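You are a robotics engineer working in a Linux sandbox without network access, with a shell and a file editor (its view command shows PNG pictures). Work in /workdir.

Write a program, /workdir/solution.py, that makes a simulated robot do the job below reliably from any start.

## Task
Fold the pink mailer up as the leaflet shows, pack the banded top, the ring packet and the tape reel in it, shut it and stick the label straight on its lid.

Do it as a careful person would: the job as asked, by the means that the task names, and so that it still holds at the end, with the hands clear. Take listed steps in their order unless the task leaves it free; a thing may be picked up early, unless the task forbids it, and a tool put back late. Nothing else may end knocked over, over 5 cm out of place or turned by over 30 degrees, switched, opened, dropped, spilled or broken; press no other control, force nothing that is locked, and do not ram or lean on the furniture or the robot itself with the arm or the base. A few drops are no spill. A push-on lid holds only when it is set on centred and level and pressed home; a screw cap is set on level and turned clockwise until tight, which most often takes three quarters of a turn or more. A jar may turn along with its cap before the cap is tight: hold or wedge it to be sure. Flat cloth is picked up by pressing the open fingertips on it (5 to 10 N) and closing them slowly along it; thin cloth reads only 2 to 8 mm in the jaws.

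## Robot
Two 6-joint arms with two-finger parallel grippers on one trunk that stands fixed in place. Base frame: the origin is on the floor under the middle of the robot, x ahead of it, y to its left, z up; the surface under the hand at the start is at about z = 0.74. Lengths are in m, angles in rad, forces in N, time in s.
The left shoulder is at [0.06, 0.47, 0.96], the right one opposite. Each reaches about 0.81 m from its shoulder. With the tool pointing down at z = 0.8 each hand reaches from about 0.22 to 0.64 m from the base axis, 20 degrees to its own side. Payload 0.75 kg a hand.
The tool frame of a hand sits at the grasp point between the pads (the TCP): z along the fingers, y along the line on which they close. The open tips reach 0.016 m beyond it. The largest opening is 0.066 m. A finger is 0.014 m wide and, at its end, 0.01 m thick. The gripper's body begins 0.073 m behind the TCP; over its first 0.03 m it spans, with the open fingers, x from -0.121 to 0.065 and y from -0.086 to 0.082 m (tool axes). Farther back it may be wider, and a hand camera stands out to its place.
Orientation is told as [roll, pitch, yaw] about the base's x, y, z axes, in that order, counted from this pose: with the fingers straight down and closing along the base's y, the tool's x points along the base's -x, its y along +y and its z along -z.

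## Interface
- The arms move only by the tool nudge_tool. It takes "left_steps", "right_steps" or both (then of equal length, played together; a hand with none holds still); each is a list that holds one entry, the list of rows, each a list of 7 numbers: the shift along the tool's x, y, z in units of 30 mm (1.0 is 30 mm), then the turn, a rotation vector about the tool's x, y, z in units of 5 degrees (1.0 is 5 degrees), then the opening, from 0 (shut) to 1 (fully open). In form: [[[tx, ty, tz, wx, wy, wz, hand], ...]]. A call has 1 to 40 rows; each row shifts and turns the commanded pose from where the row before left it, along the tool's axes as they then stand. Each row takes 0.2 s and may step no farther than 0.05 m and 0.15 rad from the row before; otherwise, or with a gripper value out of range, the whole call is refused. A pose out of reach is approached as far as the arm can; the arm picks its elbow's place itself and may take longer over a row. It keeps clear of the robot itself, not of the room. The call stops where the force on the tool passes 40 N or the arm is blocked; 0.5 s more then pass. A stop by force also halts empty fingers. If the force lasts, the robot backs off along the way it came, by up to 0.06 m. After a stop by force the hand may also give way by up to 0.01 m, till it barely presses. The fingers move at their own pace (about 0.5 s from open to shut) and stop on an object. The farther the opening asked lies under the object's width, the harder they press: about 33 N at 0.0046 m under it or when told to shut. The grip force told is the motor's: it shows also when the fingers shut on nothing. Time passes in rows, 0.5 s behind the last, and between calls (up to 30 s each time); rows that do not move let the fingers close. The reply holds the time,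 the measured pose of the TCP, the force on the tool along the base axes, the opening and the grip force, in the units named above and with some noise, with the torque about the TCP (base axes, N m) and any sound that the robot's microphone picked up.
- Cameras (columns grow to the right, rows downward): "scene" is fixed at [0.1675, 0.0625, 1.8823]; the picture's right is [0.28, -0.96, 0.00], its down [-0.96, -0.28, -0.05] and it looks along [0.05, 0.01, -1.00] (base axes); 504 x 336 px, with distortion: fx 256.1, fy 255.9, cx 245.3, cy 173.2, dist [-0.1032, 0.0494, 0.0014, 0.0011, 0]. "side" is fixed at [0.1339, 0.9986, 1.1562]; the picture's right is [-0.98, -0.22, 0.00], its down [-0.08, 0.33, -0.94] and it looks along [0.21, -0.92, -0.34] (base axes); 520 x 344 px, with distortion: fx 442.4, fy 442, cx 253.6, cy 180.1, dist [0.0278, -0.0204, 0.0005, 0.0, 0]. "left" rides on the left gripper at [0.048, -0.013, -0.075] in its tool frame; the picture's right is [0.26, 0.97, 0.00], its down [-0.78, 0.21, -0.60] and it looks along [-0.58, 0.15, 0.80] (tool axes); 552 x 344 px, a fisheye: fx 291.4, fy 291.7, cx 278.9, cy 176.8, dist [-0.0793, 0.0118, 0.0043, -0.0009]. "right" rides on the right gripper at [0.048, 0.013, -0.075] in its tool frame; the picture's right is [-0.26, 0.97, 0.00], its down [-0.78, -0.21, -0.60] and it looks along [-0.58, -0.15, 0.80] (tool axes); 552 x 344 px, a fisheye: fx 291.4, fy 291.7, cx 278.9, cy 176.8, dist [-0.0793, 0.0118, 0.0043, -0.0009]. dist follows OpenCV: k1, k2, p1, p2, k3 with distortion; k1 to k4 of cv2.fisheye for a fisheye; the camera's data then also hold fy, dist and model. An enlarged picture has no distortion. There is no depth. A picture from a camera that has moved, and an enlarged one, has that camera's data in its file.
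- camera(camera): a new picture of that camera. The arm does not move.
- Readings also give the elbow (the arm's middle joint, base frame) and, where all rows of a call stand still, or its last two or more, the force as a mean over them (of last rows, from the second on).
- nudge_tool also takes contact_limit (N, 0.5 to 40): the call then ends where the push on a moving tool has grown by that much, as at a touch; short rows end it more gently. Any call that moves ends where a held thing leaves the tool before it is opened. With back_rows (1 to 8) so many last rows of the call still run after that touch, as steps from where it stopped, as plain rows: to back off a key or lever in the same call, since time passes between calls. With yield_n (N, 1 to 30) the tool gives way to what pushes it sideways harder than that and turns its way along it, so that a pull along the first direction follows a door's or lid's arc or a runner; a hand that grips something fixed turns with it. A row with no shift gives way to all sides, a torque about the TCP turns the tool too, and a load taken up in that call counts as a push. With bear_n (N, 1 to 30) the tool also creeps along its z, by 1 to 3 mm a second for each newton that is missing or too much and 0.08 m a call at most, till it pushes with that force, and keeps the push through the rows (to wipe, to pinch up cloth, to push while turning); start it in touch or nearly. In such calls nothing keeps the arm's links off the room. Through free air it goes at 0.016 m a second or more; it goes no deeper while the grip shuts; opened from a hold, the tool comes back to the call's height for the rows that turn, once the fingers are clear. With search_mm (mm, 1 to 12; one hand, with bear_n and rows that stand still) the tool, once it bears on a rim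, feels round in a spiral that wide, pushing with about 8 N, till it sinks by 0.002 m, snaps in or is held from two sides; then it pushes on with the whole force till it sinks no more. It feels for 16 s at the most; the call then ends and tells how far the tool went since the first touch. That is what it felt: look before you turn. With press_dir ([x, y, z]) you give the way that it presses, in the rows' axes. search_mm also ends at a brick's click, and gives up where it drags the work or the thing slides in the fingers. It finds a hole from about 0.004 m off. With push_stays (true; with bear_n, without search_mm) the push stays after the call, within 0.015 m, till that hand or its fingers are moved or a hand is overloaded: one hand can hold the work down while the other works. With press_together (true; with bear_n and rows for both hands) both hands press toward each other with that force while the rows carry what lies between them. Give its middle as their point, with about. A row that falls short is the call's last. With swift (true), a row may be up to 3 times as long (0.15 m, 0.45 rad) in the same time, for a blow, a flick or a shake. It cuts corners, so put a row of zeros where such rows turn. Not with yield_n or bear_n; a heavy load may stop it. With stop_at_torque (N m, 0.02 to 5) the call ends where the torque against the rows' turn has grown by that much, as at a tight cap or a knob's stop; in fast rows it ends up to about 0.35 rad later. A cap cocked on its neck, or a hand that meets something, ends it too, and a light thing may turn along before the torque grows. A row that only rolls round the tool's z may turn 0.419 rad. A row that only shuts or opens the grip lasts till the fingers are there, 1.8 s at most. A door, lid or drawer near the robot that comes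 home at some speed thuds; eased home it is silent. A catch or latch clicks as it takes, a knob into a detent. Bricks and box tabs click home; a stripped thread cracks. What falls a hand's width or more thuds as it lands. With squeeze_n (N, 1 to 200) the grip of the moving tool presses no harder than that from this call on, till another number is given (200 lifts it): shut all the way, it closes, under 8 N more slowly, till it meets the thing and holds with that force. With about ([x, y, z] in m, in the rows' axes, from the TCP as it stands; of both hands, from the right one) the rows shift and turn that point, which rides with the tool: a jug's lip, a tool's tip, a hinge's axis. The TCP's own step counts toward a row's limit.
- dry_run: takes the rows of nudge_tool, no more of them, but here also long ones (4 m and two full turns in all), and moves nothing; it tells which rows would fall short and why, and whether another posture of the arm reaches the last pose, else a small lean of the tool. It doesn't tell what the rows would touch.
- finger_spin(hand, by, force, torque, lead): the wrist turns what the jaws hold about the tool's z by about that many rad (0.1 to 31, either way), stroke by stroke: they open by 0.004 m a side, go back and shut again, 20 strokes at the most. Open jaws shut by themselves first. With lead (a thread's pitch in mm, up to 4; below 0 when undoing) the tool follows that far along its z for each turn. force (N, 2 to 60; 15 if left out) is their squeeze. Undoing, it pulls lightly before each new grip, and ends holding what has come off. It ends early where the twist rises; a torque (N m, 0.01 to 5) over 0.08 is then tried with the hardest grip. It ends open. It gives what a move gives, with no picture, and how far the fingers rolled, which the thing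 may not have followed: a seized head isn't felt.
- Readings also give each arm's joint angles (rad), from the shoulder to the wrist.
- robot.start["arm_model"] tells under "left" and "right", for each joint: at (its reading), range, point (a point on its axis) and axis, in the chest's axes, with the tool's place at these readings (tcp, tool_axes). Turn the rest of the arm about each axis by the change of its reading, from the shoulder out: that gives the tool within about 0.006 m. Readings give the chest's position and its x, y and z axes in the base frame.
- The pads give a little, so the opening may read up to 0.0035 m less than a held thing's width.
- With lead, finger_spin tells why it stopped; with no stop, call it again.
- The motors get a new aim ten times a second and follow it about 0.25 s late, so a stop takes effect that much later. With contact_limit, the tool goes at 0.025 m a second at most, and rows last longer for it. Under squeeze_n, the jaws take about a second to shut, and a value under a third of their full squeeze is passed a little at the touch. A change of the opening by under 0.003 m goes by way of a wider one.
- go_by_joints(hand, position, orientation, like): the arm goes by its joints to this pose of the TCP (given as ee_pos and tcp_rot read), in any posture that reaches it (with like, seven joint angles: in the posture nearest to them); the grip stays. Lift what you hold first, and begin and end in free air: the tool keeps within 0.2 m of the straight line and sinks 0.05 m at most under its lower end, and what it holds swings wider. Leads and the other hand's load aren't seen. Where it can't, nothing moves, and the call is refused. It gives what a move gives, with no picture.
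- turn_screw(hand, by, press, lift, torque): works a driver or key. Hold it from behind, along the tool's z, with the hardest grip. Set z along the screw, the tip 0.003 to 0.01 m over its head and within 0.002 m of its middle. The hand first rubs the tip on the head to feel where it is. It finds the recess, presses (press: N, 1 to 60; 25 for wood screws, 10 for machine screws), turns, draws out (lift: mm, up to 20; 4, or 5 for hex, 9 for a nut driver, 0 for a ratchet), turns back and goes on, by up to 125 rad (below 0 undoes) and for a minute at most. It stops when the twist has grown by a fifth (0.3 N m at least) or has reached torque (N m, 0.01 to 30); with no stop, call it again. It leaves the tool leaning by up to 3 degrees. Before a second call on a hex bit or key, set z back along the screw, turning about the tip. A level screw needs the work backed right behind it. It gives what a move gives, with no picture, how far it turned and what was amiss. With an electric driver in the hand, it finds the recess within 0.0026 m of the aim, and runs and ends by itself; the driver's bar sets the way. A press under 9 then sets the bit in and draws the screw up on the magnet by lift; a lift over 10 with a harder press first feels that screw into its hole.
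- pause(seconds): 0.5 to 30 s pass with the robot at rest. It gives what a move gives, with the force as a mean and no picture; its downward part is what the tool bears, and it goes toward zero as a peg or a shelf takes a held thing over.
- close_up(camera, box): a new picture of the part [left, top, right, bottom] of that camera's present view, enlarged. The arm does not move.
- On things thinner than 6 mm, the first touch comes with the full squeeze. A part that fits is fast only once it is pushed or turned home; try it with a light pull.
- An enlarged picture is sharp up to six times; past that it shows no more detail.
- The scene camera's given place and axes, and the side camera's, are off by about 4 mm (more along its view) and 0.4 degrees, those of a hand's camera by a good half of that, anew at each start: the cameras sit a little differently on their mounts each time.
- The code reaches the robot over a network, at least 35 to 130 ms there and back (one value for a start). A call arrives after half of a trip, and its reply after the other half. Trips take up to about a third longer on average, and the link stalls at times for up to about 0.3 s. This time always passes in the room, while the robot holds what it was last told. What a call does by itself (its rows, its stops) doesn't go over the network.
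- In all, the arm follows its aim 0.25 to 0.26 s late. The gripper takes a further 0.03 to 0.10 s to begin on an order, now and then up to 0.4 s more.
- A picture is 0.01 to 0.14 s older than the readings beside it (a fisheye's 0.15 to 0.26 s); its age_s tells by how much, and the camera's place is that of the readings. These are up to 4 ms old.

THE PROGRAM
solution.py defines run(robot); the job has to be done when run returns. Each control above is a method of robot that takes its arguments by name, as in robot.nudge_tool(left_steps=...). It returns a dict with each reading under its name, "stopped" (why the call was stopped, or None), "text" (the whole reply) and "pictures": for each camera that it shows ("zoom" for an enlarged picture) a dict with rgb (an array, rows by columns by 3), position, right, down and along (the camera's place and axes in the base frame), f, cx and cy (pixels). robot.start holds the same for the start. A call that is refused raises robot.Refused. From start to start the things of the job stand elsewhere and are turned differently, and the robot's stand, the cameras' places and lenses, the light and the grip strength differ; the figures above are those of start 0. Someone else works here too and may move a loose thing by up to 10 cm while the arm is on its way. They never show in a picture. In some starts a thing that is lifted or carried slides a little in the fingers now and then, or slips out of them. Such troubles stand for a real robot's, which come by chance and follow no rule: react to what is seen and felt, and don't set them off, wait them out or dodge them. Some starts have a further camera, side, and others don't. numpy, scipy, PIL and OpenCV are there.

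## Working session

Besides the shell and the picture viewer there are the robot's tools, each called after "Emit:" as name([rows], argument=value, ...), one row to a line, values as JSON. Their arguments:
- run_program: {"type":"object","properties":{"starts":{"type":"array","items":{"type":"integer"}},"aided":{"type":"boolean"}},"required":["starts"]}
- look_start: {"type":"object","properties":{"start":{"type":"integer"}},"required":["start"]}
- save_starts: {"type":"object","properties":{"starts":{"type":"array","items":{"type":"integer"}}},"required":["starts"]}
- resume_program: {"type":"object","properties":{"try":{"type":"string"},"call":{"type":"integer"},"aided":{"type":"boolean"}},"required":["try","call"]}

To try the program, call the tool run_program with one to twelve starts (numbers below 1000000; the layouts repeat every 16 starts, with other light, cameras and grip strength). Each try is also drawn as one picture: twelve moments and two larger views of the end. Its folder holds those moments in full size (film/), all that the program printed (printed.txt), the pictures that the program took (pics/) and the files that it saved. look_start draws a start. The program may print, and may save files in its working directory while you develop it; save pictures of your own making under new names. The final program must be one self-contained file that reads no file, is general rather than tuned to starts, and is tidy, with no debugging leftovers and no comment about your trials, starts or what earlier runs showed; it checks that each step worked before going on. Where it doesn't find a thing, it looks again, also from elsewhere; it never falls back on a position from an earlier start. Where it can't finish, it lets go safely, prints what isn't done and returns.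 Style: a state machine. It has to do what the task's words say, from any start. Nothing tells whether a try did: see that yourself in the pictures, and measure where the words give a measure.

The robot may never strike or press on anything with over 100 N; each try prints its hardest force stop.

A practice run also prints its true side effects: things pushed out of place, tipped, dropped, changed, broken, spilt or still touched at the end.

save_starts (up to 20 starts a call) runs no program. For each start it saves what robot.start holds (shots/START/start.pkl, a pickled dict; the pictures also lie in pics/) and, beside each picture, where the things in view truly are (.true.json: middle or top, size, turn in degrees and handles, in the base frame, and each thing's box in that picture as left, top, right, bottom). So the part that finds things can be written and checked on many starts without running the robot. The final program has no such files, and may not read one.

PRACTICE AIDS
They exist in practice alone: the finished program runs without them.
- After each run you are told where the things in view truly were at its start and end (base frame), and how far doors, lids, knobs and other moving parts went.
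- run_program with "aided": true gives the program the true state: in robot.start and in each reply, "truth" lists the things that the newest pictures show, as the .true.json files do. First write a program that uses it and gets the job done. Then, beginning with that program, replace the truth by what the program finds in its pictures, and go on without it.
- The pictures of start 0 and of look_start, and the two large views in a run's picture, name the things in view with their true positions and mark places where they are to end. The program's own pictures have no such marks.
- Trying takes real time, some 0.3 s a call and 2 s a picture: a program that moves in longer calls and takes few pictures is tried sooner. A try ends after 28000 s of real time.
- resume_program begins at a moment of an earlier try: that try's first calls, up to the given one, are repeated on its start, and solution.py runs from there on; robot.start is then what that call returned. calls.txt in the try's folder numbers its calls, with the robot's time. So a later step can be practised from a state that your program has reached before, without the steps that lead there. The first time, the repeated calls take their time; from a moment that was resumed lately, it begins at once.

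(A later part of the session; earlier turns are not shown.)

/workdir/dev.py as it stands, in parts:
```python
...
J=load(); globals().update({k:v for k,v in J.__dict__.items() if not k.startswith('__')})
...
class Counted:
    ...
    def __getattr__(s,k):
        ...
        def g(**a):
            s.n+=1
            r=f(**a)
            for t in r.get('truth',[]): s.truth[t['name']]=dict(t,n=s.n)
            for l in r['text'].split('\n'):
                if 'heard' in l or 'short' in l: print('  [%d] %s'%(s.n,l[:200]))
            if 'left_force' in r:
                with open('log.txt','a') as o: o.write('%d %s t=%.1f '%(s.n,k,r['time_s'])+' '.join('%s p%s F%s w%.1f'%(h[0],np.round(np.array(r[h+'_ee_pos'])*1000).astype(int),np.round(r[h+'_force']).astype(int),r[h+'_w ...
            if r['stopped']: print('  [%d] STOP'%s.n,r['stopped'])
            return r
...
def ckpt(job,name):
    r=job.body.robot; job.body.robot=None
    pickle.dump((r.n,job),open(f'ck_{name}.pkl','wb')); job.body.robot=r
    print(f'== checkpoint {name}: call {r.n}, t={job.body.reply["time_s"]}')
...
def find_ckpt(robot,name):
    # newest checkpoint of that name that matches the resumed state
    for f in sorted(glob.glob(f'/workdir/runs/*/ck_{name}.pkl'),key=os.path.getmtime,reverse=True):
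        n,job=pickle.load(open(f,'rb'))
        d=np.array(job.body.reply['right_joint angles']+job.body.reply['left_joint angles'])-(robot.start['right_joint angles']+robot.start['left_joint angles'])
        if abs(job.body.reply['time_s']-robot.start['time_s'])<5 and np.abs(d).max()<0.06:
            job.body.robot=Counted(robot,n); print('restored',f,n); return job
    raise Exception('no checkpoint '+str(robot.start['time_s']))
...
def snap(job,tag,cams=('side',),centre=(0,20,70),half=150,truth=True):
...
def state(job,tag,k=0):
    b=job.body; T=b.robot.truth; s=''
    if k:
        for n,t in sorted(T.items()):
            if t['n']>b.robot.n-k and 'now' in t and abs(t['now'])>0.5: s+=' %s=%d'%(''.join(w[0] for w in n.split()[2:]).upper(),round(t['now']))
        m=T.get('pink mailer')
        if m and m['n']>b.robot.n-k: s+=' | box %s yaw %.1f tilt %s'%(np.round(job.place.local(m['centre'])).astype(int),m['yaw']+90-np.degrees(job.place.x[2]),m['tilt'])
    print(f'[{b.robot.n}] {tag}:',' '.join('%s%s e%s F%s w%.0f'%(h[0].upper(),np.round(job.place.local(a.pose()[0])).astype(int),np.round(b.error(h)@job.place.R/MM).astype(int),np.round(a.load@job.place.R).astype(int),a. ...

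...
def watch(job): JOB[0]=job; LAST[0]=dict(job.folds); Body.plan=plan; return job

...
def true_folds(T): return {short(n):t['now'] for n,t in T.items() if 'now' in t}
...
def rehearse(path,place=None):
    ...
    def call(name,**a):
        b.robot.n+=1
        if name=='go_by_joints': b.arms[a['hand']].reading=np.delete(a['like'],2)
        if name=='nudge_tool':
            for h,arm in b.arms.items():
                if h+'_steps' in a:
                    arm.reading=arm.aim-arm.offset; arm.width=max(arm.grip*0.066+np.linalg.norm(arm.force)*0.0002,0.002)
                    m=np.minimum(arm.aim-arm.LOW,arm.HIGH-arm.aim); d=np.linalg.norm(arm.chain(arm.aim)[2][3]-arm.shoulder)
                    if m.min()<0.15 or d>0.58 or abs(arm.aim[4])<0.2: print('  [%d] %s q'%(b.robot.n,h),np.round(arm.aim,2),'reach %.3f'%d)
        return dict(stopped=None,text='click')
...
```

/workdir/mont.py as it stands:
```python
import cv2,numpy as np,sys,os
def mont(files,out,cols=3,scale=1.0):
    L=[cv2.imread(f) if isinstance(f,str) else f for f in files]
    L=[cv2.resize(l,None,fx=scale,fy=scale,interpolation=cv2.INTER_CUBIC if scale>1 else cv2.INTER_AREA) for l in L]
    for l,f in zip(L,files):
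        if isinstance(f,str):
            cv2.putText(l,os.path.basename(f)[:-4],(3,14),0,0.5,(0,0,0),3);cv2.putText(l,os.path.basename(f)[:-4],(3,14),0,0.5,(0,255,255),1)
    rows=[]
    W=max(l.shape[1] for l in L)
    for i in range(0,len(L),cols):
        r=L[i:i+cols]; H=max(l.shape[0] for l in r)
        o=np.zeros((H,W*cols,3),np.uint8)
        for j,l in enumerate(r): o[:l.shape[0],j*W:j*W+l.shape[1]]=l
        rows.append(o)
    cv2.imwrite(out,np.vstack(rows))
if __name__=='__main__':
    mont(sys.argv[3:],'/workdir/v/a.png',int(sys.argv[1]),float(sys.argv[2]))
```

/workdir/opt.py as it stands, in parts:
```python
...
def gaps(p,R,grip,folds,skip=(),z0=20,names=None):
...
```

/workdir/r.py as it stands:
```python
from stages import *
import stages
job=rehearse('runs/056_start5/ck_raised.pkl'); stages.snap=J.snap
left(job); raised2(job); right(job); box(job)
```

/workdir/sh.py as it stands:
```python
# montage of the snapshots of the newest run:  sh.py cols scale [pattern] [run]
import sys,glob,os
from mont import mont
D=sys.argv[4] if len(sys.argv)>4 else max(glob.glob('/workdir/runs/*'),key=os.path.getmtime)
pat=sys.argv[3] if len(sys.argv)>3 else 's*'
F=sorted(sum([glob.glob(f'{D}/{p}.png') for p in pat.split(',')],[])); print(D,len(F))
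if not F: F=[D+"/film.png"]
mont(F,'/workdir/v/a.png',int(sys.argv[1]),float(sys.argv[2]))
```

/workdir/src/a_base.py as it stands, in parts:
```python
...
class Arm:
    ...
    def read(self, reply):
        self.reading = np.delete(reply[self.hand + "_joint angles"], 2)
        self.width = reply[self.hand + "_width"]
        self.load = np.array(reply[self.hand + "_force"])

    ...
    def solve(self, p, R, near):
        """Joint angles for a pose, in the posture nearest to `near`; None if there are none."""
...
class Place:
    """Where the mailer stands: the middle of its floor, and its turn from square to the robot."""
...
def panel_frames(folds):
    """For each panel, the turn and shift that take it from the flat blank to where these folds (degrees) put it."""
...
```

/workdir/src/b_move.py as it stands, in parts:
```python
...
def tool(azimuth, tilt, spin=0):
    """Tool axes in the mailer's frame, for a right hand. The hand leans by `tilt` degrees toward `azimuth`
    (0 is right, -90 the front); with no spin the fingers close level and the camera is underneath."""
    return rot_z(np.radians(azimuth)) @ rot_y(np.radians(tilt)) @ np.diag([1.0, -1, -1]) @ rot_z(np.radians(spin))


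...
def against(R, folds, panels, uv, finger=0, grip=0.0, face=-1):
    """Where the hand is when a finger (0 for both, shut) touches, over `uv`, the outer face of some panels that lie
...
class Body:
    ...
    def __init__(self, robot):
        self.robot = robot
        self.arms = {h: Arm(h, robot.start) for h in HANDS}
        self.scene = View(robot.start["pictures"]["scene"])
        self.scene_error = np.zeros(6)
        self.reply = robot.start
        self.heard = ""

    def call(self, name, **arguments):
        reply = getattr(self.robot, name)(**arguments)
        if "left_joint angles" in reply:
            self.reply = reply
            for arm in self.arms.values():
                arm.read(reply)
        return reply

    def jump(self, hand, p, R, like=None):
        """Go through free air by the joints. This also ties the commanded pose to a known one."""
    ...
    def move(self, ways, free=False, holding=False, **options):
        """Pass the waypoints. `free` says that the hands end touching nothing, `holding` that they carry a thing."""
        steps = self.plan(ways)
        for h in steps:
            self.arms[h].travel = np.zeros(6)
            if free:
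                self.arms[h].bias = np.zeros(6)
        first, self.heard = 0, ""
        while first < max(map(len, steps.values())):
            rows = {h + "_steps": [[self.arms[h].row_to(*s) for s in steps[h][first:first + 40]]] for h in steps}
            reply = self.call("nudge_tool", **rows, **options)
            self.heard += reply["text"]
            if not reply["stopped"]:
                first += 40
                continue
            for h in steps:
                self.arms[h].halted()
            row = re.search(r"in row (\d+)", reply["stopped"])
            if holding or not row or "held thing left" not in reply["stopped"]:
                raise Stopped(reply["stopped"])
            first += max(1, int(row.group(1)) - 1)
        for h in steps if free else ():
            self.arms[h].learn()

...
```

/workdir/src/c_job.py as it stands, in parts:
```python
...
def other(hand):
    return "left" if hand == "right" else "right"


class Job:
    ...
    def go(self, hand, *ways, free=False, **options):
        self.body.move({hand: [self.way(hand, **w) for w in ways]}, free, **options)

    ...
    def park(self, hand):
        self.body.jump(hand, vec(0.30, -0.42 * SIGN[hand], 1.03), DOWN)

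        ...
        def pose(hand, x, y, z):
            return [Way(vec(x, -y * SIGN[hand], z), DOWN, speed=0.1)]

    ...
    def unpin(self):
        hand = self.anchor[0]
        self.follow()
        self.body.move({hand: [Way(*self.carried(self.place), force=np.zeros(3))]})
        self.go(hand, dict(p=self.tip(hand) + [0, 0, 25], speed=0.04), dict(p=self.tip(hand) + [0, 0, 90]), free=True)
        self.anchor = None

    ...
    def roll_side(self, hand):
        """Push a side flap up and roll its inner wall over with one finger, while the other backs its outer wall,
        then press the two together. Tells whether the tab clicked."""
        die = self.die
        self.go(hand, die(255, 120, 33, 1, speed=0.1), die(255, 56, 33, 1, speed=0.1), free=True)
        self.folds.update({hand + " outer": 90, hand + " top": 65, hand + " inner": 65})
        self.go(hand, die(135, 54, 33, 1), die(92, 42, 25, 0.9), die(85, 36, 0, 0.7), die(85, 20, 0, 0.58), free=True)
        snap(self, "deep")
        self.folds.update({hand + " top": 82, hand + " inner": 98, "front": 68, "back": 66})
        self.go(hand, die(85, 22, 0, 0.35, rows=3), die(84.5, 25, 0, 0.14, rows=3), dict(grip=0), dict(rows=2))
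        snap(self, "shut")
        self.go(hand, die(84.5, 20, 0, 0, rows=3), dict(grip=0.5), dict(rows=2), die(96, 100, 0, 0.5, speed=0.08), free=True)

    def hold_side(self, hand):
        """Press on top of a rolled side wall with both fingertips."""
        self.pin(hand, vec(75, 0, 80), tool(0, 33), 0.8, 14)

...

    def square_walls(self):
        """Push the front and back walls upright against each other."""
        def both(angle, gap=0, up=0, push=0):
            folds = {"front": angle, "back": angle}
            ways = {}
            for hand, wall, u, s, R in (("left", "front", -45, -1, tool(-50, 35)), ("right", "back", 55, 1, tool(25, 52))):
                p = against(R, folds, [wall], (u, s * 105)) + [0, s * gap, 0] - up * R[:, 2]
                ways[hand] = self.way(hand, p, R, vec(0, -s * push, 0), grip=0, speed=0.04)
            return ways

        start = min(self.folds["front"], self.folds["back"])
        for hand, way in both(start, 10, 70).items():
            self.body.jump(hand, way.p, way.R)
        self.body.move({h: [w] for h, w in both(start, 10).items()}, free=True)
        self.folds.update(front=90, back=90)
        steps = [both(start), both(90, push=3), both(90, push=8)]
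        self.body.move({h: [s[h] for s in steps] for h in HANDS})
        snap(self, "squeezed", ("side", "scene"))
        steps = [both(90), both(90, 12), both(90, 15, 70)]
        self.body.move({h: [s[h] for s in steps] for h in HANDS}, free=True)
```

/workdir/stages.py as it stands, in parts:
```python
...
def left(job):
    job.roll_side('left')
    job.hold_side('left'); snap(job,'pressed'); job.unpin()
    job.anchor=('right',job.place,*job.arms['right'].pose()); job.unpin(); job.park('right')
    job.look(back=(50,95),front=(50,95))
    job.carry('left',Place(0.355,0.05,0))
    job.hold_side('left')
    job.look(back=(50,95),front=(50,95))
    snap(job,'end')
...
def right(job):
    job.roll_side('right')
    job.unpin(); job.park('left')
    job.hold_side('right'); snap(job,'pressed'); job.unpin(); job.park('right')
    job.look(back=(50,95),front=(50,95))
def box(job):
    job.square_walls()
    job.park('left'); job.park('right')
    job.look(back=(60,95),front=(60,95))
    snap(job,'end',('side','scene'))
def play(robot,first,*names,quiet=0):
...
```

```bash
cd /workdir; cat runs/059_start5/printed.txt | cut -c1-260; echo; head -8 runs/060_start5/printed.txt | cut -c1-260; cat runs/060_start5/log.txt | head -26; python sh.py 2 0.9 's01*,s02*,s03*,s04*'
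```

```text
restored /workdir/runs/056_start5/ck_raised.pkl 181
  [182] left joints allow a turn about the tool's z of: [1.745, -4.189]
  [183] near: l:fing-left inner=-1 l:fing-left outer=0 l:fing-left top=2 l:fing-left front ear=2 l:brk-lid=3 l:brk-left wing=3
  [183] left joints allow a turn about the tool's z of: [4.014, -2.094]
  [184] left joints allow a turn about the tool's z of: [4.014, -1.92]
  [185] near: l:fing-left outer=0 l:fing-left top=1 l:fing-left front ear=2 l:fing-left inner=3 l:brk-lid=3 l:brk-left wing=3
  [185] left joints allow a turn about the tool's z of: [4.014, -1.92]
  [186] near: l:fing-left inner=-0 l:fing-left outer=-0 l:fing-left top=0 l:fing-left front ear=2 l:brk-lid=4 l:brk-left wing=4 l:brk-tuck=5
  [186] left joints allow a turn about the tool's z of: [4.014, -1.92]
  [187] near: l:fing-left front ear=-1 l:fing-left top=0 l:fing-left outer=2 l:fing-left inner=2 l:brk-lid=4 l:brk-tuck=5 l:brk-left wing=6
  [187] left joints allow a turn about the tool's z of: [4.014, -1.92]
  [188] near: l:brk-lid=4 l:fing-left inner=5 l:fing-left top=5 l:fing-left outer=5 l:brk-tuck=5 l:brk-left wing=6
  [188] left joints allow a turn about the tool's z of: [4.014, -1.92]
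dict_keys(['stopped', 'text', 'time_s', 'left_ee_pos', 'left_tcp_rot', 'left_force', 'left_moment', 'left_width', 'left_grip_force', 'left_joint angles', 'left_elbow', 'right_ee_pos', 'right_tcp_rot', 'right_force', 'right_moment', 'right_width', 'right_grip_f
  [189] left joints allow a turn about the tool's z of: [1.92, -4.014]
  [189] heard: click
  [190] left joints allow a turn about the tool's z of: [1.92, -4.189]
  [191] 2.44 times; it has an f, cx and cy of its own
  [192] 3.49 times; it has an f, cx and cy of its own
[192] 01 pressed: L[-82 -10 76] e[-2 0 -2] F[-1 -2 12] w0 R[139 -3 5] e[-3 2 -1] F[-1 0 16] w66  LBE=89 LFE=89 LIW=99 LOW=89 LWT=81 RBE=58 RFE=56 RWT=1 | box [-7 -8  1] yaw 0.7 tilt 0
  [193] left joints allow a turn about the tool's z of: [1.92, -4.014]
  [194] left joints allow a turn about the tool's z of: [1.92, -4.014]
  [195] 2.44 times; it has an f, cx and cy of its own
  [196] 3.49 times; it has an f, cx and cy of its own
[196] 02 front: L[-35 -70 53] e[ 5 -10 -2] F[-9 -9 4] w0 R[141 -2 5] e[-1 4 -1] F[ 0 -1 17] w66  FW=75 LFE=89 LIW=98 LOW=90 LWT=81 RBE=58 RFE=56 RWT=1 | box [-6 -2  2] yaw -1.3 tilt 0
  [197] left joints allow a turn about the tool's z of: [2.094, -3.84]
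  [198] 2.44 times; it has an f, cx and cy of its own
  [199] 3.49 times; it has an f, cx and cy of its own
[199] 03 after: L[ -61 -100 120] e[-1 0 0] F[ 5 4 -4] w0 R[142 -2 5] e[ 0 4 -1] F[ 1 -2 17] w66  FW=75 LFE=89 LIW=98 LWT=81 RBE=58 RFE=56 RLW=-1 RWT=1 | box [-6 -1  2] yaw -1.3 tilt 0

restored /workdir/runs/056_start5/ck_raised.pkl 181
  [183] near: l:fing-left inner=-1 l:fing-left top=-1 l:fing-left outer=-1 l:fing-left front ear=2 l:brk-lid=3 l:brk-left wing=3
[184] 01 deep: L[-68 -15 18] e[-2 1 -2] F[-2 -1 3] w38 R[140 -4 5] e[-2 2 -1] F[ 1 -2 18] w66  LBE=90 LFE=89 LIW=48 LOW=90 LWT=106 RBE=58 RFE=56 RWT=1 | box [-7 -8  2] yaw 0.7 tilt 0
  [185] near: l:fing-left inner=-1 l:fing-left top=-1 l:fing-left front ear=-0 l:fing-left outer=0
[186] 02 shut: L[-80 -15 23] e[ 0 1 -2] F[ 8 5 -7] w10 R[140 -4 5] e[-2 2 -1] F[ 1 -2 20] w66  LBE=89 LFE=89 LIW=109 LOW=90 LWT=70 RBE=58 RFE=56 ROW=1 RWT=1 | box [-7 -8  4] yaw 0.7 tilt 1
  [187] near: l:fing-left front ear=-1 l:fing-left top=-1 l:fing-left outer=-0 l:fing-left inner=3
[192] 03 pressed: L[-76 -1 81] e[-1 -1 1] F[ 0 0 20] w52 R[139 -3 5] e[-3 2 -1] F[-1 0 16] w66  LBE=89 LFE=89 LIW=106 LOW=89 LWT=71 RBE=58 RFE=56 RWT=2 | box [-7 -9  1] yaw 0.7 tilt 0
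  look [-3.   1.3  0.5] 262 {'back': '64.0+-0.1', 'front': '66.6+-0.4'}
182 nudge_tool t=359.0 l p[378 251 826] F[2 1 3] w65.9 r p[ 408 -126  759] F[-1 -1 19] w65.9
183 nudge_tool t=365.9 l p[392  98 773] F[-1  2  3] w38.2 r p[ 409 -126  759] F[-2 -1 18] w65.9
185 nudge_tool t=368.4 l p[392 110 778] F[ 5 -8 -7] w9.6 r p[ 409 -126  759] F[-2 -1 20] w65.9
187 nudge_tool t=371.7 l p[393 107 855] F[ 0  0 -5] w33.2 r p[ 408 -126  759] F[-1  0 17] w65.9
188 go_by_joints t=374.1 l p[403 107 913] F[ 7 -7 -1] w33.2 r p[ 408 -126  759] F[ 0  0 19] w65.9
189 nudge_tool t=375.7 l p[400 108 839] F[2 0 2] w52.5 r p[ 408 -126  759] F[ 0 -1 18] w65.9
190 nudge_tool t=376.5 l p[401 107 839] F[-5  5  2] w52.5 r p[ 408 -126  759] F[-1  0 18] w65.9
191 nudge_tool t=378.5 l p[400 107 830] F[ 0  0 20] w52.5 r p[ 409 -126  759] F[ 0  1 16] w65.9
193 nudge_tool t=380.0 l p[400 107 830] F[ 4 -3 -4] w52.5 r p[ 409 -126  759] F[-2 -2 20] w65.9
194 nudge_tool t=382.5 l p[403 108 920] F[ 0 -1 -6] w52.5 r p[ 409 -126  759] F[-1  1 19] w65.9
195 nudge_tool t=383.9 l p[403 108 920] F[ 1  0 -4] w52.5 r p[ 409 -125  760] F[-4 -3  5] w66.0
196 nudge_tool t=386.3 l p[403 108 921] F[ 2  0 -4] w52.5 r p[ 412 -123  852] F[ 1  0 -5] w65.9
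197 go_by_joints t=388.3 l p[404 108 922] F[ 1 -2 -3] w52.5 r p[ 304 -414 1048] F[6 0 2] w65.9
199 nudge_tool t=394.1 l p[386 111 799] F[ 0 -1  3] w32.9 r p[ 303 -415 1048] F[3 2 1] w65.9
200 nudge_tool t=395.5 l p[386 111 798] F[0 1 4] w8.6 r p[ 303 -416 1048] F[3 2 0] w65.9
201 nudge_tool t=399.3 l p[336 141 854] F[ 0  0 -5] w32.5 r p[ 303 -416 1048] F[3 2 1] w65.9
202 go_by_joints t=401.8 l p[346 141 915] F[ 7 -4 -1] w32.5 r p[ 303 -416 1048] F[3 1 0] w65.9
203 nudge_tool t=403.4 l p[345 139 841] F[ 1 -1  4] w53.6 r p[ 303 -416 1048] F[3 2 0] w65.9
204 nudge_tool t=404.2 l p[344 139 840] F[ 1 -1  3] w53.6 r p[ 303 -416 1048] F[3 1 0] w65.9
205 nudge_tool t=406.2 l p[342 143 825] F[ 1  1 15] w53.6 r p[ 302 -416 1048] F[2 0 0] w65.9
209 go_by_joints t=408.4 l p[342 143 825] F[ 0  2 15] w53.6 r p[ 346 -177  850] F[-5 -5  2] w65.9
210 nudge_tool t=410.1 l p[342 143 825] F[ 0  3 17] w53.6 r p[ 346 -176  770] F[1 2 3] w52.9
211 nudge_tool t=410.8 l p[342 143 825] F[-1  2 16] w53.6 r p[ 346 -176  769] F[-4 -4  3] w52.9
212 nudge_tool t=411.6 l p[342 143 825] F[ 0  3 17] w53.6 r p[ 348 -174  770] F[-3 -3 -1] w52.9
213 nudge_tool t=415.8 l p[343 144 825] F[-1  3 19] w53.6 r p[ 348 -167  775] F[ 3 -6 -5] w54.8
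214 nudge_tool t=418.4 l p[343 144 825] F[ 0  2 18] w53.6 r p[ 348 -182  785] F[1 2 3] w52.9
/workdir/runs/060_start5 4
```

View /workdir/v/a.png

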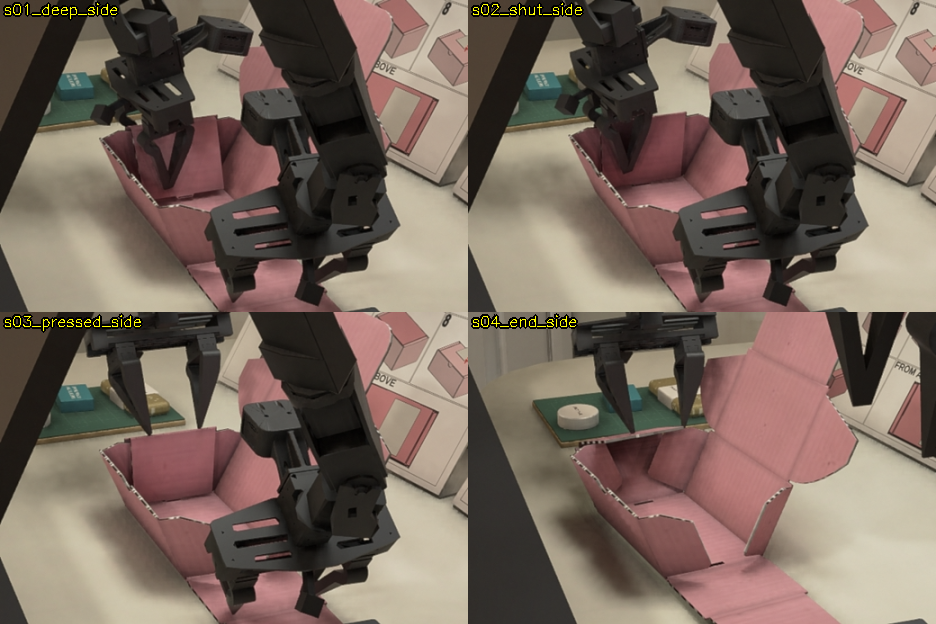

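```bash
cd /workdir; python - <<'E'
import re
s=open('dev.py').read()
s=s.replace("""        m=T.get('pink mailer')
""","""        f=true_folds(T)
        for h in HANDS:
            if f.get(h+' inner',0)+f.get(h+' top',0)>130:
                R,t=panel_frames(f)[h+' inner']; e=R@vec(SIGN[h]*237.1,0,CARD/2)+t; s+=' %stab u%.1f w%.1f'%(h[0],abs(e[0]),e[2])
        m=T.get('pink mailer')
""")
open('dev.py','w').write(s)
E
cat > solution.py <<'E'
import sys; sys.path.insert(0,'/workdir')
from stages import *
def run(robot):
    job=watch(find_ckpt(robot,'raised')); job.nocheck=1
    die,hand=job.die,'left'
    job.go(hand, die(255, 120, 33, 1, speed=0.1), die(255, 56, 33, 1, speed=0.1), free=True)
    job.go(hand, die(135, 54, 33, 1), die(92, 42, 25, 0.9), die(85, 36, 0, 0.7), die(85, 20, 0, 0.58), free=True)
    job.go(hand, die(85, 22, 0, 0.35, rows=3), die(84.5, 25, 0, 0.14, rows=3), dict(grip=0), dict(rows=2))
    snap(job,'shut'); ckpt(job,'shut')
    job.go(hand, dict(rows=4),squeeze_n=6)
    snap(job,'soft')
    for w in (20,15,10):
        job.go(hand, die(84.5, w, 0, 0, rows=3))
        snap(job,'down')
    job.go(hand, die(84.5, 22, 0, 0),dict(grip=0.5),dict(rows=2),squeeze_n=200)
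    snap(job,'open')
E
```

```text
(no output)
```

Emit:
resume_program(try="056_start5", call=181, aided=true)

```text
start 5: the program ran to its end; ended at 376 s after 14 calls; force stops 0; side effects: order box right side is still touched; picture: runs/061_start5/film.png
truly, at the start (base frame, m): pink mailer middle [0.334, 0.048, 0.741], turned -101.0 degrees; banded top middle [0.447, 0.372, 0.757], turned -83.0 degrees; pink mailer inside top [0.338, 0.047, 0.743], turned -101.0 degrees; ring packet middle [0.372, 0.389, 0.757], turned -95.0 degrees; tape reel middle [0.304, 0.341, 0.757], turned -87.0 degrees; label middle [0.325, -0.325, 0.815], turned -90.0 degrees; small green board middle [0.378, 0.369, 0.744], turned -87.0 degrees; pink mailer left inner wall middle [0.373, 0.243, 0.741], turned to 0.0 degrees (shut 90.0, open 0.0); pink mailer left wall top middle [0.365, 0.205, 0.741], turned to 0.0 degrees (shut 90.0, open 0.0); pink mailer right outer wall middle [0.31, -0.07, 0.741], turned to -0.0 degrees (shut 90.0, open 0.0); pink mailer right front ear middle [0.232, -0.035, 0.741], turned to -0.0 degrees (shut 90.0, open 0.0); pink mailer right wall top middle [0.302, -0.109, 0.741], turned to 0.0 degrees (shut 90.0, open 0.0); pink mailer front wall middle [0.25, 0.065, 0.741], turned to -0.0 degrees (shut 90.0, open 0.0); pink mailer left outer wall middle [0.357, 0.166, 0.741], turned to -0.0 degrees (shut 90.0, open 0.0); pink mailer right back ear middle [0.396, -0.068, 0.741], turned to 0.0 degrees (shut 90.0, open 0.0); pink mailer right inner wall middle [0.295, -0.147, 0.741], turned to 0.0 degrees (shut 90.0, open 0.0)
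truly, at the end (base frame, m): pink mailer middle [0.403, 0.024, 0.742], turned -87.0 degrees; banded top middle [0.447, 0.372, 0.757], turned -83.0 degrees; pink mailer inside top [0.407, 0.024, 0.743], turned -87.0 degrees; ring packet middle [0.372, 0.389, 0.757], turned -95.0 degrees; tape reel middle [0.304, 0.341, 0.757], turned -87.0 degrees; label middle [0.325, -0.325, 0.815], turned -90.0 degrees; pink mailer left outer wall middle [0.399, 0.108, 0.778], turned to 89.3 degrees (shut 90.0, open 0.0); pink mailer left inner wall middle [0.4, 0.101, 0.78], turned to 97.7 degrees (shut 90.0, open 0.0); pink mailer right wall top middle [0.41, -0.136, 0.741], turned to 1.8 degrees (shut 90.0, open 0.0); pink mailer left front ear middle [0.356, 0.102, 0.782], turned to 89.1 degrees (shut 90.0, open 0.0); pink mailer right outer wall middle [0.408, -0.096, 0.741], turned to -0.1 degrees (shut 90.0, open 0.0); pink mailer left wall top middle [0.4, 0.105, 0.815], turned to 81.6 degrees (shut 90.0, open 0.0); pink mailer right inner wall middle [0.412, -0.175, 0.743], turned to -0.0 degrees (shut 90.0, open 0.0); pink mailer left back ear middle [0.445, 0.106, 0.783], turned to 89.0 degrees (shut 90.0, open 0.0); pink mailer right front ear middle [0.361, -0.07, 0.781], turned to 55.7 degrees (shut 90.0, open 0.0); pink mailer right back ear middle [0.456, -0.065, 0.781], turned to 58.3 degrees (shut 90.0, open 0.0)
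truly, parts that move: pink mailer left inner wall turns from 90 (shut) to 0 (open) degrees: 0 at the start, 0 to 109.6 on the way, 97.7 at the end; pink mailer left wall top turns from 90 (shut) to 0 (open) degrees: 0 at the start, 0 to 105.9 on the way, 81.6 at the end; pink mailer right outer wall turns from 90 (shut) to 0 (open) degrees: -0 at the start, -0.7 to -0 on the way, -0.1 at the end; pink mailer right front ear turns from 90 (shut) to 0 (open) degrees: -0 at the start, -0 to 55.7 on the way, 55.7 at the end; pink mailer right wall top turns from 90 (shut) to 0 (open) degrees: 0 at the start, 0 to 2.1 on the way, 1.8 at the end; pink mailer front wall turns from 90 (shut) to 0 (open) degrees: -0 at the start, -0 to -0 on the way, -0 at the end; pink mailer left outer wall turns from 90 (shut) to 0 (open) degrees: -0 at the start, -0 to 90 on the way, 89.3 at the end; pink mailer right back ear turns from 90 (shut) to 0 (open) degrees: 0 at the start, 0 to 58.4 on the way, 58.3 at the end
restored /workdir/runs/056_start5/ck_raised.pkl 181
[185] 01 shut: L[-81 -15 23] e[-1 1 -2] F[ 6 4 -7] w9 R[140 -4 5] e[-2 2 -1] F[ 1 -3 20] w66  LBE=89 LFE=89 LIW=110 LOW=90 LWT=70 RBE=58 RFE=56 ROW=-1 RWT=2 ltab u76.9 w2.6 | box [-7 -8  4] yaw 0.7 tilt 1
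== checkpoint shut: call 185, t=368.6
[187] 02 soft: L[-80 -16 23] e[-1 0 -2] F[ 5 4 -6] w9 R[140 -4 5] e[-2 2 -1] F[ 1 -2 18] w66  LBE=89 LFE=89 LIW=109 LOW=90 LWT=70 RBE=58 RFE=56 RWT=2 ltab u76.4 w2.6 | box [-7 -8  4] yaw 0.7 tilt 1
[189] 03 down: L[-82 -17 21] e[ 3 -1 1] F[11 6 -5] w9 R[140 -4 5] e[-2 2 -1] F[-1 0 16] w66  LBE=89 LFE=89 LIW=109 LOW=90 LWT=71 RBE=58 RFE=56 RWT=2 ltab u76.9 w2.5 | box [-8 -9  2] yaw 0.7 tilt 0
[191] 04 down: L[-82 -17 19] e[ 3 -1 4] F[1 0 8] w9 R[139 -3 5] e[-3 2 -1] F[-1 0 16] w66  LBE=89 LFE=89 LIW=102 LOW=89 LWT=78 RBE=58 RFE=56 RWT=2 ltab u76.9 w1.7 | box [-8 -9  1] yaw 0.7 tilt 0
  [192] heard: click
[193] 05 down: L[-82 -17 17] e[ 3 -1 7] F[ 0 -1 11] w10 R[139 -3 5] e[-3 2 -1] F[-1 0 16] w66  LBE=89 LFE=89 LIW=99 LOW=89 LWT=82 RBE=58 RFE=56 RWT=2 ltab u76.9 w1.3 | box [-8 -9  1] yaw 0.7 tilt 0
[195] 06 open: L[-85 -19 21] e[ 0 -3 -1] F[ 6 4 -4] w33 R[139 -4 5] e[-4 2 -1] F[ 0 0 17] w66  LBE=89 LFE=89 LIW=98 LOW=89 LWT=82 RBE=58 RFE=56 RWT=2 ltab u75.6 w1.3 | box [ -8 -10   2] yaw 1.7 tilt 0
```

```bash
cd /workdir; python - <<'E'
s=open('src/b_move.py').read()
s=s.replace('''        self.reply = robot.start
        self.heard = ""
''','''        self.reply = robot.start
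        self.clicks = 0
''')
s=s.replace('''        if "left_joint angles" in reply:
''','''        self.clicks += len(re.findall(r"heard:.*click", reply["text"]))
        if "left_joint angles" in reply:
''')
s=s.replace('''        first, self.heard = 0, ""
''','''        first = 0
''').replace('''            self.heard += reply["text"]
''','')
open('src/b_move.py','w').write(s)
s=open('src/c_job.py').read()
a=s.index('        self.go(hand, die(85, 22, 0, 0.35, rows=3)'); b=s.index('    def hold_side')
s=s[:a]+'''        clicks = self.body.clicks
        for _ in range(3):
            self.go(hand, die(85, 22, 0, 0.35, rows=3), die(84.5, 25, 0, 0.14, rows=3), dict(grip=0), dict(rows=2),
                    squeeze_n=200)
            self.go(hand, dict(rows=3), die(82, 20, 0, 0, force=-15 * EZ, rows=6), dict(rows=3), squeeze_n=6)
            snap(self, "shut")
            self.go(hand, dict(force=0 * EZ), die(85, 22, 0, 0.35), squeeze_n=200)
            if self.body.clicks > clicks:
                break
        self.go(hand, dict(grip=0.5), die(96, 100, 0, 0.5, speed=0.08), free=True)
        return self.body.clicks > clicks

'''+s[b:]
a=s.index('    def square_walls')
s=s[:a]+'''    def square_walls(self):
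        """Push the front and back walls upright against each other."""
        def both(angle, gap=0, up=0, push=0):
            folds, front, back = {"front": angle, "back": angle}, tool(-90, 22), tool(25, 70)
            tip = against(front, folds, ["front"], (-35, -107)) - gap * EY - up * front[:, 2]
            heel = against(back, folds, ["back"], (45, 100)) + gap * EY - up * back[:, 2]
            return {"left": self.way("left", tip, front, push * EY, grip=1, speed=0.04),
                    "right": self.way("right", heel, back, -push * EY, grip=0, speed=0.04)}

        start = min(self.folds["front"], self.folds["back"])
        for hand, way in both(start, 10, 90).items():
            self.body.jump(hand, way.p, way.R, vec(0.5, 0.8, 1.6, -1.6, -0.9, 2.2) if hand == "right" else None)
        self.body.move({h: [w] for h, w in both(start, 10).items()}, free=True)
        self.folds.update(front=90, back=90)
        steps = [both(start), both(78, push=4), both(90, push=5), both(90, push=10)]
        self.body.move({h: [s[h] for s in steps] for h in HANDS})
        snap(self, "squeezed", ("side", "scene"))
        steps = [both(90), both(90, 12), both(90, 15, 90)]
        self.body.move({h: [s[h] for s in steps] for h in HANDS}, free=True)
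'''
open('src/c_job.py','w').write(s)
s=open('stages.py').read()
s=s.replace('''    job.roll_side('left')
    job.hold_side('left'); snap(job,'pressed'); job.unpin()
    job.anchor=('right',job.place,*job.arms['right'].pose()); job.unpin(); job.park('right')
''','''    assert job.roll_side('left')
    job.unpin(); job.park('right')
''').replace('''    job.roll_side('right')
    job.unpin(); job.park('left')
    job.hold_side('right'); snap(job,'pressed'); job.unpin(); job.park('right')
''','''    assert job.roll_side('right')
    job.unpin(); job.park('left'); job.park('right')
''')
open('stages.py','w').write(s)
s=open('dev.py').read()
s=s.replace("job.body.robot=Counted(robot,n); print(","job.body.robot=Counted(robot,n); job.body.__dict__.setdefault('clicks',0); print(")
s=s.replace("        b.robot.n+=1\n","        b.robot.n+=1; b.clicks=b.robot.n\n")
s=s.replace("if 'heard' in l or 'short' in l:","if 'heard' in l or 'fell short' in l or 'falls short' in l:")
open('dev.py','w').write(s)
E
python r.py | tail -8; cat > solution.py <<'E'
import sys; sys.path.insert(0,'/workdir')
from stages import *
def run(robot): play(robot,'raised','left','raised2','right','box',quiet=0)
E
grep -h -i "short" runs/05*/printed.txt | head -3; cat opt.py
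```

```text
  [31] near: r:fing-right outer=5 r:fing-right top=6
  [38] near: r:rail-right wing=2 r:brk-right wing=3
  [38] right q [ 0.55  1.19  0.94 -1.81 -1.29  1.07] reach 0.565
  [39] near: r:rail-right wing=1 r:brk-right wing=3 r:fing-right back ear=3 r:fing-back=3
  [39] right q [ 0.58  1.07  1.16 -1.77 -1.25  0.97] reach 0.537
[39] squeezed: L[ 35 -57 59] e[0 0 0] F[ 3 6 -3] w68 R[45 60 52] e[0 0 0] F[ 1 -1 17] w2 
  [40] near: r:rail-right wing=2
[42] end:  
  [80] left hand out of reach, approached as far as the arm can: row 6 (row 6: the arm would meet the robot's body; short by 0.004 m and 0.017 rad)
  [138] right hand out of reach, approached as far as the arm can: row 6 (row 6: the arm would meet the robot's body; short by 0.015 m and 0.017 rad)
  [88] left hand out of reach, approached as far as the arm can: row 6 (row 6: the arm would meet the robot's body; short by 0.005 m and 0.017 rad)
# dev only: clearance of one hand in the mailer frame (right hand), for choosing orientations
import sys; sys.path.insert(0,'/workdir')
from dev import *
from clear import FIX,seg_dist,box
FIXF={'rail':box((-30,30),(-84,84),(-117,-89),9),'cam':box((35,66),(-30,30),(-115,-88),9),'brk':box((-121,-35),(-25,25),(-160,-113),10),'wrist':box((-32,32),(-32,32),(-245,-115),14)}
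def hand_pts(grip,z0=20):
    g=grip*33; F=[]
    for z in np.arange(z0,89,4):
        w=min(28,7+21*z/66); t=min(26,max(10,0.45*z))
        F+=[(x,s*(g+y),-z) for s in(-1,1) for x,y in ((-w,0),(w,0),(-7,t),(7,t),(-(w+7)/2,t/2),((w+7)/2,t/2))]
    return dict(FIXF,fing=np.array(F))
def gaps(p,R,grip,folds,skip=(),z0=20,names=None):
    out={}; fr=panel_frames(folds)
    for k,P in hand_pts(grip,z0).items():
        L=P@R.T+p; out[k,'table']=L[:,2].min()-3
        for n,(Rn,t) in fr.items():
            if (k,n) in skip or (names and n not in names): continue
            X=(L-t)@Rn; near=np.abs(X[:,2]-1.35)<25
            if near.any(): out[k,n]=np.hypot(seg_dist(X[near,:2],PANELS[n][3]),np.maximum(0,np.abs(X[near,2]-1.35)-5)).min()+min(0,0)
    return out
def worst(g,n=3): return ' '.join('%s-%s=%.0f'%(*k,v) for k,v in sorted(g.items(),key=lambda x:x[1])[:n])
```

```bash
cd /workdir; sed -i 's/tool(-90, 22), tool(25, 70)/tool(-90, 22), tool(28, 74)/; s/\["back"\], (45, 100))/["back"], (55, 103))/; s/\["front"\], (-35, -107))/["front"], (-40, -107))/' src/c_job.py; python r.py | tail -7
```

```text
  [27] near: r:fing-right inner=-1 r:fing-right outer=0 r:fing-right top=1 r:fing-right front ear=2
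[27] deep: L[-75 0 80] e[0 0 0] F[ 3 6 -3] w56 R[ 66 -16 20] e[0 0 0] F[ 1 -1 17] w38 
  [28] near: r:fing-right inner=-1 r:fing-right top=-1 r:fing-right front ear=-0 r:fing-right outer=0
  [29] near: r:fing-right front ear=-1 r:fing-right top=-1 r:fing-right outer=-0 r:fing-right inner=2
[29] shut: L[-75 0 80] e[0 0 0] F[ 3 6 -3] w56 R[ 82 -16 20] e[0 0 0] F[ 1 -1 17] w3 
  [30] near: r:fing-right front ear=-1 r:fing-right outer=-0 r:fing-right top=-0 r:fing-right inner=4
  [31] near: r:fing-right outer=5 r:fing-right top=6Traceback (most recent call last):
  File "/workdir/r.py", line 4, in <module>
    left(job); raised2(job); right(job); box(job)
                                         ~~~^^^^^
  File "/workdir/stages.py", line 39, in box
    job.square_walls()
    ~~~~~~~~~~~~~~~~^^
  File "/workdir/src/c_job.py", line 439, in square_walls
    self.body.move({h: [w] for h, w in both(start, 10).items()}, free=True)
    ~~~~~~~~~~~~~~^^^^^^^^^^^^^^^^^^^^^^^^^^^^^^^^^^^^^^^^^^^^^^^^^^^^^^^^^
  File "/workdir/src/b_move.py", line 128, in move
    steps = self.plan(ways)
  File "/workdir/dev.py", line 73, in plan
    steps=_plan(self,ways); job=JOB[0]
  File "/workdir/src/b_move.py", line 109, in plan
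    raise Trouble("a hand cannot follow its path")
job.Trouble: a hand cannot follow its path
```

Emit:
resume_program(try="056_start5", call=181, aided=true)

```text
start 5: the program crashed; ended at 493 s after 71 calls; force stops 0; side effects: none; picture: runs/062_start5/film.png
truly, at the start (base frame, m): pink mailer middle [0.334, 0.048, 0.741], turned -101.0 degrees; banded top middle [0.447, 0.372, 0.757], turned -83.0 degrees; pink mailer inside top [0.338, 0.047, 0.743], turned -101.0 degrees; ring packet middle [0.372, 0.389, 0.757], turned -95.0 degrees; tape reel middle [0.304, 0.341, 0.757], turned -87.0 degrees; label middle [0.325, -0.325, 0.815], turned -90.0 degrees; small green board middle [0.378, 0.369, 0.744], turned -87.0 degrees; pink mailer left inner wall middle [0.373, 0.243, 0.741], turned to 0.0 degrees (shut 90.0, open 0.0); pink mailer left wall top middle [0.365, 0.205, 0.741], turned to 0.0 degrees (shut 90.0, open 0.0); pink mailer right outer wall middle [0.31, -0.07, 0.741], turned to -0.0 degrees (shut 90.0, open 0.0); pink mailer right front ear middle [0.232, -0.035, 0.741], turned to -0.0 degrees (shut 90.0, open 0.0); pink mailer right wall top middle [0.302, -0.109, 0.741], turned to 0.0 degrees (shut 90.0, open 0.0); pink mailer front wall middle [0.25, 0.065, 0.741], turned to -0.0 degrees (shut 90.0, open 0.0); pink mailer left outer wall middle [0.357, 0.166, 0.741], turned to -0.0 degrees (shut 90.0, open 0.0); pink mailer right back ear middle [0.396, -0.068, 0.741], turned to 0.0 degrees (shut 90.0, open 0.0); pink mailer right inner wall middle [0.295, -0.147, 0.741], turned to 0.0 degrees (shut 90.0, open 0.0)
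truly, at the end (base frame, m): pink mailer middle [0.355, 0.052, 0.741], turned -89.0 degrees; banded top middle [0.447, 0.372, 0.757], turned -83.0 degrees; pink mailer inside top [0.359, 0.052, 0.743], turned -89.0 degrees; ring packet middle [0.372, 0.389, 0.757], turned -95.0 degrees; tape reel middle [0.304, 0.341, 0.757], turned -87.0 degrees; label middle [0.325, -0.325, 0.815], turned -90.0 degrees; pink mailer front wall middle [0.292, 0.051, 0.775], turned to 66.5 degrees (shut 90.0, open 0.0); pink mailer right front ear middle [0.313, -0.029, 0.782], turned to 89.0 degrees (shut 90.0, open 0.0); pink mailer right wall top middle [0.356, -0.028, 0.815], turned to 84.2 degrees (shut 90.0, open 0.0); pink mailer right inner wall middle [0.356, -0.024, 0.78], turned to 95.2 degrees (shut 90.0, open 0.0); pink mailer right outer wall middle [0.356, -0.031, 0.778], turned to 89.2 degrees (shut 90.0, open 0.0); pink mailer left front ear middle [0.311, 0.132, 0.782], turned to 89.0 degrees (shut 90.0, open 0.0); pink mailer left wall top middle [0.354, 0.133, 0.815], turned to 86.1 degrees (shut 90.0, open 0.0); pink mailer left inner wall middle [0.354, 0.129, 0.779], turned to 93.3 degrees (shut 90.0, open 0.0); pink mailer right back ear middle [0.402, -0.027, 0.782], turned to 89.0 degrees (shut 90.0, open 0.0); pink mailer left outer wall middle [0.354, 0.136, 0.778], turned to 89.2 degrees (shut 90.0, open 0.0)
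truly, parts that move: pink mailer left inner wall turns from 90 (shut) to 0 (open) degrees: 0 at the start, 0 to 110.1 on the way, 93.3 at the end; pink mailer left wall top turns from 90 (shut) to 0 (open) degrees: 0 at the start, 0 to 105.9 on the way, 86.1 at the end; pink mailer right outer wall turns from 90 (shut) to 0 (open) degrees: -0 at the start, -0.2 to 90 on the way, 89.2 at the end; pink mailer right front ear turns from 90 (shut) to 0 (open) degrees: -0 at the start, -0 to 89.5 on the way, 89 at the end; pink mailer right wall top turns from 90 (shut) to 0 (open) degrees: 0 at the start, 0 to 105.6 on the way, 84.2 at the end; pink mailer front wall turns from 90 (shut) to 0 (open) degrees: -0 at the start, -0 to 66.6 on the way, 66.5 at the end; pink mailer left outer wall turns from 90 (shut) to 0 (open) degrees: -0 at the start, -0 to 91 on the way, 89.2 at the end; pink mailer right back ear turns from 90 (shut) to 0 (open) degrees: 0 at the start, 0 to 89.5 on the way, 89 at the end
89 LIW=94 LLW=1 LOW=90 LWT=86 RFE=88 RIW=-1 ROW=86 RWT=5 ltab u75.6 w0.8 | box [-3 -5  5] yaw 0.5 tilt 2
[238] 05 raised: L[-77 -3 79] e[-1 1 -1] F[-1 0 21] w53 R[181 -24 154] e[ 1 -1 -1] F[-6 6 -4] w33  BW=63 FW=67 LBE=89 LFE=89 LIW=94 LLW=1 LOW=89 LWT=86 RIW=9 RWT=14 ltab u75.6 w0.9 | box [-3 -6  4] yaw 0.5 tilt 2
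== checkpoint raised2: call 238, t=464.0
  [240] near: r:fing-right inner=-1 r:fing-right outer=0 r:fing-right top=1 r:fing-right front ear=2
[241] 06 deep: L[-77 -3 78] e[-1 1 -2] F[ 0 0 20] w53 R[ 67 -16 22] e[1 0 2] F[ 0 -1 3] w39  LBE=90 LFE=90 LIW=94 LOW=90 LWT=86 RBE=90 RFE=90 RIW=46 ROW=90 RWT=106 ltab u75.6 w0.7 rtab u41.4 w7.3 | box [-5 -5  1] yaw 0.5 tilt 0
  [242] near: r:fing-right inner=-1 r:fing-right top=-1 r:fing-right front ear=-0 r:fing-right outer=0
  [243] near: r:fing-right front ear=-1 r:fing-right top=-1 r:fing-right outer=-0 r:fing-right inner=2
  [243] heard: click
[244] 07 shut: L[-77 -3 78] e[-1 1 -2] F[-1 0 20] w53 R[ 81 -20 15] e[-1 -4 -5] F[-9 4 10] w10  LBE=89 LFE=89 LIW=93 LOW=89 LWT=86 RBE=89 RFE=89 RIW=96 ROW=89 RWT=84 ltab u75.6 w0.8 rtab u76.9 w1.0 | box [-4 -5  1] yaw 0.5 tilt 0
  [245] near: r:fing-right front ear=-1 r:fing-right outer=-0 r:fing-right top=-0 r:fing-right inner=4
  [246] near: r:fing-right outer=5 r:fing-right top=6
  look [ 2.6 -3.8  0.3] 297 {'back': '64.5+-0.2', 'front': '65.2+-0.4'}
== checkpoint right: call 251, t=490.3
Traceback (most recent call last):
  File "solution.py", line 3, in run
    def run(robot): play(robot,'raised','left','raised2','right','box',quiet=0)
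                    ~~~~^^^^^^^^^^^^^^^^^^^^^^^^^^^^^^^^^^^^^^^^^^^^^^^^^^^^^^^
  File "/workdir/stages.py", line 50, in play
    globals()[n](job); ckpt(job,n)
    ~~~~~~~~~~~~^^^^^
  File "/workdir/stages.py", line 39, in box
    job.square_walls()
    ~~~~~~~~~~~~~~~~^^
  File "/workdir/src/c_job.py", line 438, in square_walls
    self.body.jump(hand, way.p, way.R, vec(0.5, 0.8, 1.6, -1.6, -0.9, 2.2) if hand == "right" else None)
    ~~~~~~~~~~~~~~^^^^^^^^^^^^^^^^^^^^^^^^^^^^^^^^^^^^^^^^^^^^^^^^^^^^^^^^^^^^^^^^^^^^^^^^^^^^^^^^^^^^^^
  File "/workdir/src/b_move.py", line 75, in jump
    raise Trouble("the %s hand cannot reach a pose it needs" % hand)
job.Trouble: the right hand cannot reach a pose it needs
```

```bash
cd /workdir; cat > t6.py <<'E'
from opt import *
job=rehearse('runs/062_start5/ck_right.pkl'); arm=job.arms['right']; base=dict(job.folds); print(base)
res=[]
for az in (15,25,35,45):
  for tilt in (55,62,68,74):
    for spin in (-30,-15,0,15,30):
      for u in (55,65):
        R=tool(az,tilt,spin); g=99; m={}
        for a in (63,90):
            f=dict(base,front=a,back=a); p=against(R,f,['back'],(u,103))
            G=gaps(p,R,0,f,skip=[('fing','back')]); k=min(G,key=G.get)
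            if G[k]<g: g,gk=G[k],k
            for pl in ((0.355,0.05),(0.36,0.0),(0.38,0.0)):
              for off in (vec(0,0,0),vec(0,12,0),vec(0,12,0)-40*R[:,2]+40*EZ):
                w=job.way('right',p+off,R,place=Place(*pl,0)); q=arm.solve(w.p,w.R,vec(0.5,0.8,1.6,-1.6,-0.9,2.2))
                m[pl]=min(m.get(pl,9),-1 if q is None else np.minimum(q-arm.LOW,arm.HIGH-q).min())
        res.append((g,az,tilt,spin,u,gk,np.round(list(m.values()),2)))
for r in sorted([r for r in res if r[-1][1]>0.08],key=lambda r:-r[0])[:14]: print(r)
E
python t6.py
```

```text
{'front': np.float64(65.24517390348814), 'back': np.float64(64.48644638765455), 'right back ear': 88, 'right front ear': 88, 'left back ear': 88, 'left front ear': 88, 'left top': 82, 'left outer': 90, 'left inner': 98, 'right top': 82, 'right outer': 90, 'right inner': 98}
(np.float64(0.9538053576934313), 15, 74, 0, 65, ('fing', 'right wing'), array([0.13, 0.18, 0.13]))
(np.float64(0.92085870224243), 15, 74, 0, 55, ('rail', 'right wing'), array([0.12, 0.17, 0.12]))
(np.float64(0.007927873382413964), 25, 68, 0, 65, ('rail', 'right wing'), array([0.07, 0.13, 0.07]))
(np.float64(0.0), 15, 55, -30, 55, ('rail', 'right wing'), array([0.23, 0.3 , 0.24]))
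(np.float64(0.0), 15, 55, -30, 65, ('rail', 'right wing'), array([0.26, 0.32, 0.27]))
(np.float64(0.0), 15, 55, -15, 55, ('rail', 'right wing'), array([0.23, 0.3 , 0.24]))
(np.float64(0.0), 15, 55, -15, 65, ('rail', 'right wing'), array([0.26, 0.32, 0.27]))
(np.float64(0.0), 15, 55, 0, 55, ('rail', 'right wing'), array([0.23, 0.29, 0.24]))
(np.float64(0.0), 15, 55, 0, 65, ('rail', 'right wing'), array([0.26, 0.32, 0.27]))
(np.float64(0.0), 15, 55, 15, 55, ('rail', 'right wing'), array([0.23, 0.3 , 0.24]))
(np.float64(0.0), 15, 55, 15, 65, ('rail', 'right wing'), array([0.26, 0.32, 0.27]))
(np.float64(0.0), 15, 55, 30, 55, ('rail', 'right wing'), array([0.24, 0.3 , 0.25]))
(np.float64(0.0), 15, 55, 30, 65, ('rail', 'right wing'), array([0.26, 0.32, 0.27]))
(np.float64(0.0), 15, 62, -30, 55, ('rail', 'right wing'), array([0.2 , 0.26, 0.21]))
```

```bash
cd /workdir; python - <<'E'
s=open('src/c_job.py').read()
a=s.index('    def square_walls')
s=s[:a]+'''    def square_walls(self):
        """Push the front and back walls upright against each other."""
        def both(angle, gap=0, out=0, up=0, push=0):
            folds, front, back = {"front": angle, "back": angle}, tool(-90, 22), tool(15, 73)
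            tip = against(front, folds, ["front"], (-38, -107)) + [0, -gap, up + out / 2]
            heel = against(back, folds, ["back"], (64, 102)) + [out, gap, up]
            speed = 0.08 if gap else 0.04
            return {"left": self.way("left", tip, front, push * EY, grip=1, speed=speed),
                    "right": self.way("right", heel, back, -push * EY, grip=0, speed=speed)}

        def play(*steps, free=False):
            self.body.move({h: [s[h] for s in steps] for h in HANDS}, free)

        start = min(self.folds["front"], self.folds["back"])
        for hand, way in both(start, 10, 120, 110).items():
            self.body.jump(hand, way.p, way.R, vec(0.5, 0.8, 1.6, -1.6, -0.9, 2.2) if hand == "right" else None)
        play(both(start, 10, 85, 25), both(start, 10), free=True)
        self.folds.update(front=90, back=90)
        play(both(start), both(78, push=4), both(90, push=5), both(90, push=10))
        snap(self, "squeezed", ("side", "scene"))
        play(both(90), both(90, 12), both(90, 15, 85, 25), both(90, 15, 120, 110), free=True)
'''
open('src/c_job.py','w').write(s)
E
cat > r.py <<'E'
from stages import *
import stages
for y in (0.0,0.05,0.1):
    job=rehearse('runs/062_start5/ck_right.pkl',Place(0.355,y,0)); stages.snap=J.snap
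    box(job)
E
python r.py; cat > solution.py <<'E'
import sys; sys.path.insert(0,'/workdir')
from stages import *
def run(robot): play(robot,'right','box',quiet=0)
E
```

```text
[4] squeezed: L[ 38 -57 59] e[0 0 0] F[2 5 0] w68 R[64 61 54] e[0 0 0] F[-2 6 2] w2 
[7] end:  
  [3] right q [ 0.53  1.07  1.25 -1.62 -1.18  0.87] reach 0.524
[4] squeezed: L[ 38 -57 59] e[0 0 0] F[2 5 0] w68 R[64 61 54] e[0 0 0] F[-2 6 2] w2 
[7] end:  
  [3] right q [ 0.61  1.15  1.06 -1.61 -1.12  0.99] reach 0.550
[4] squeezed: L[ 38 -57 59] e[0 0 0] F[2 5 0] w68 R[64 61 54] e[0 0 0] F[-2 6 2] w2 
[7] end:  
```

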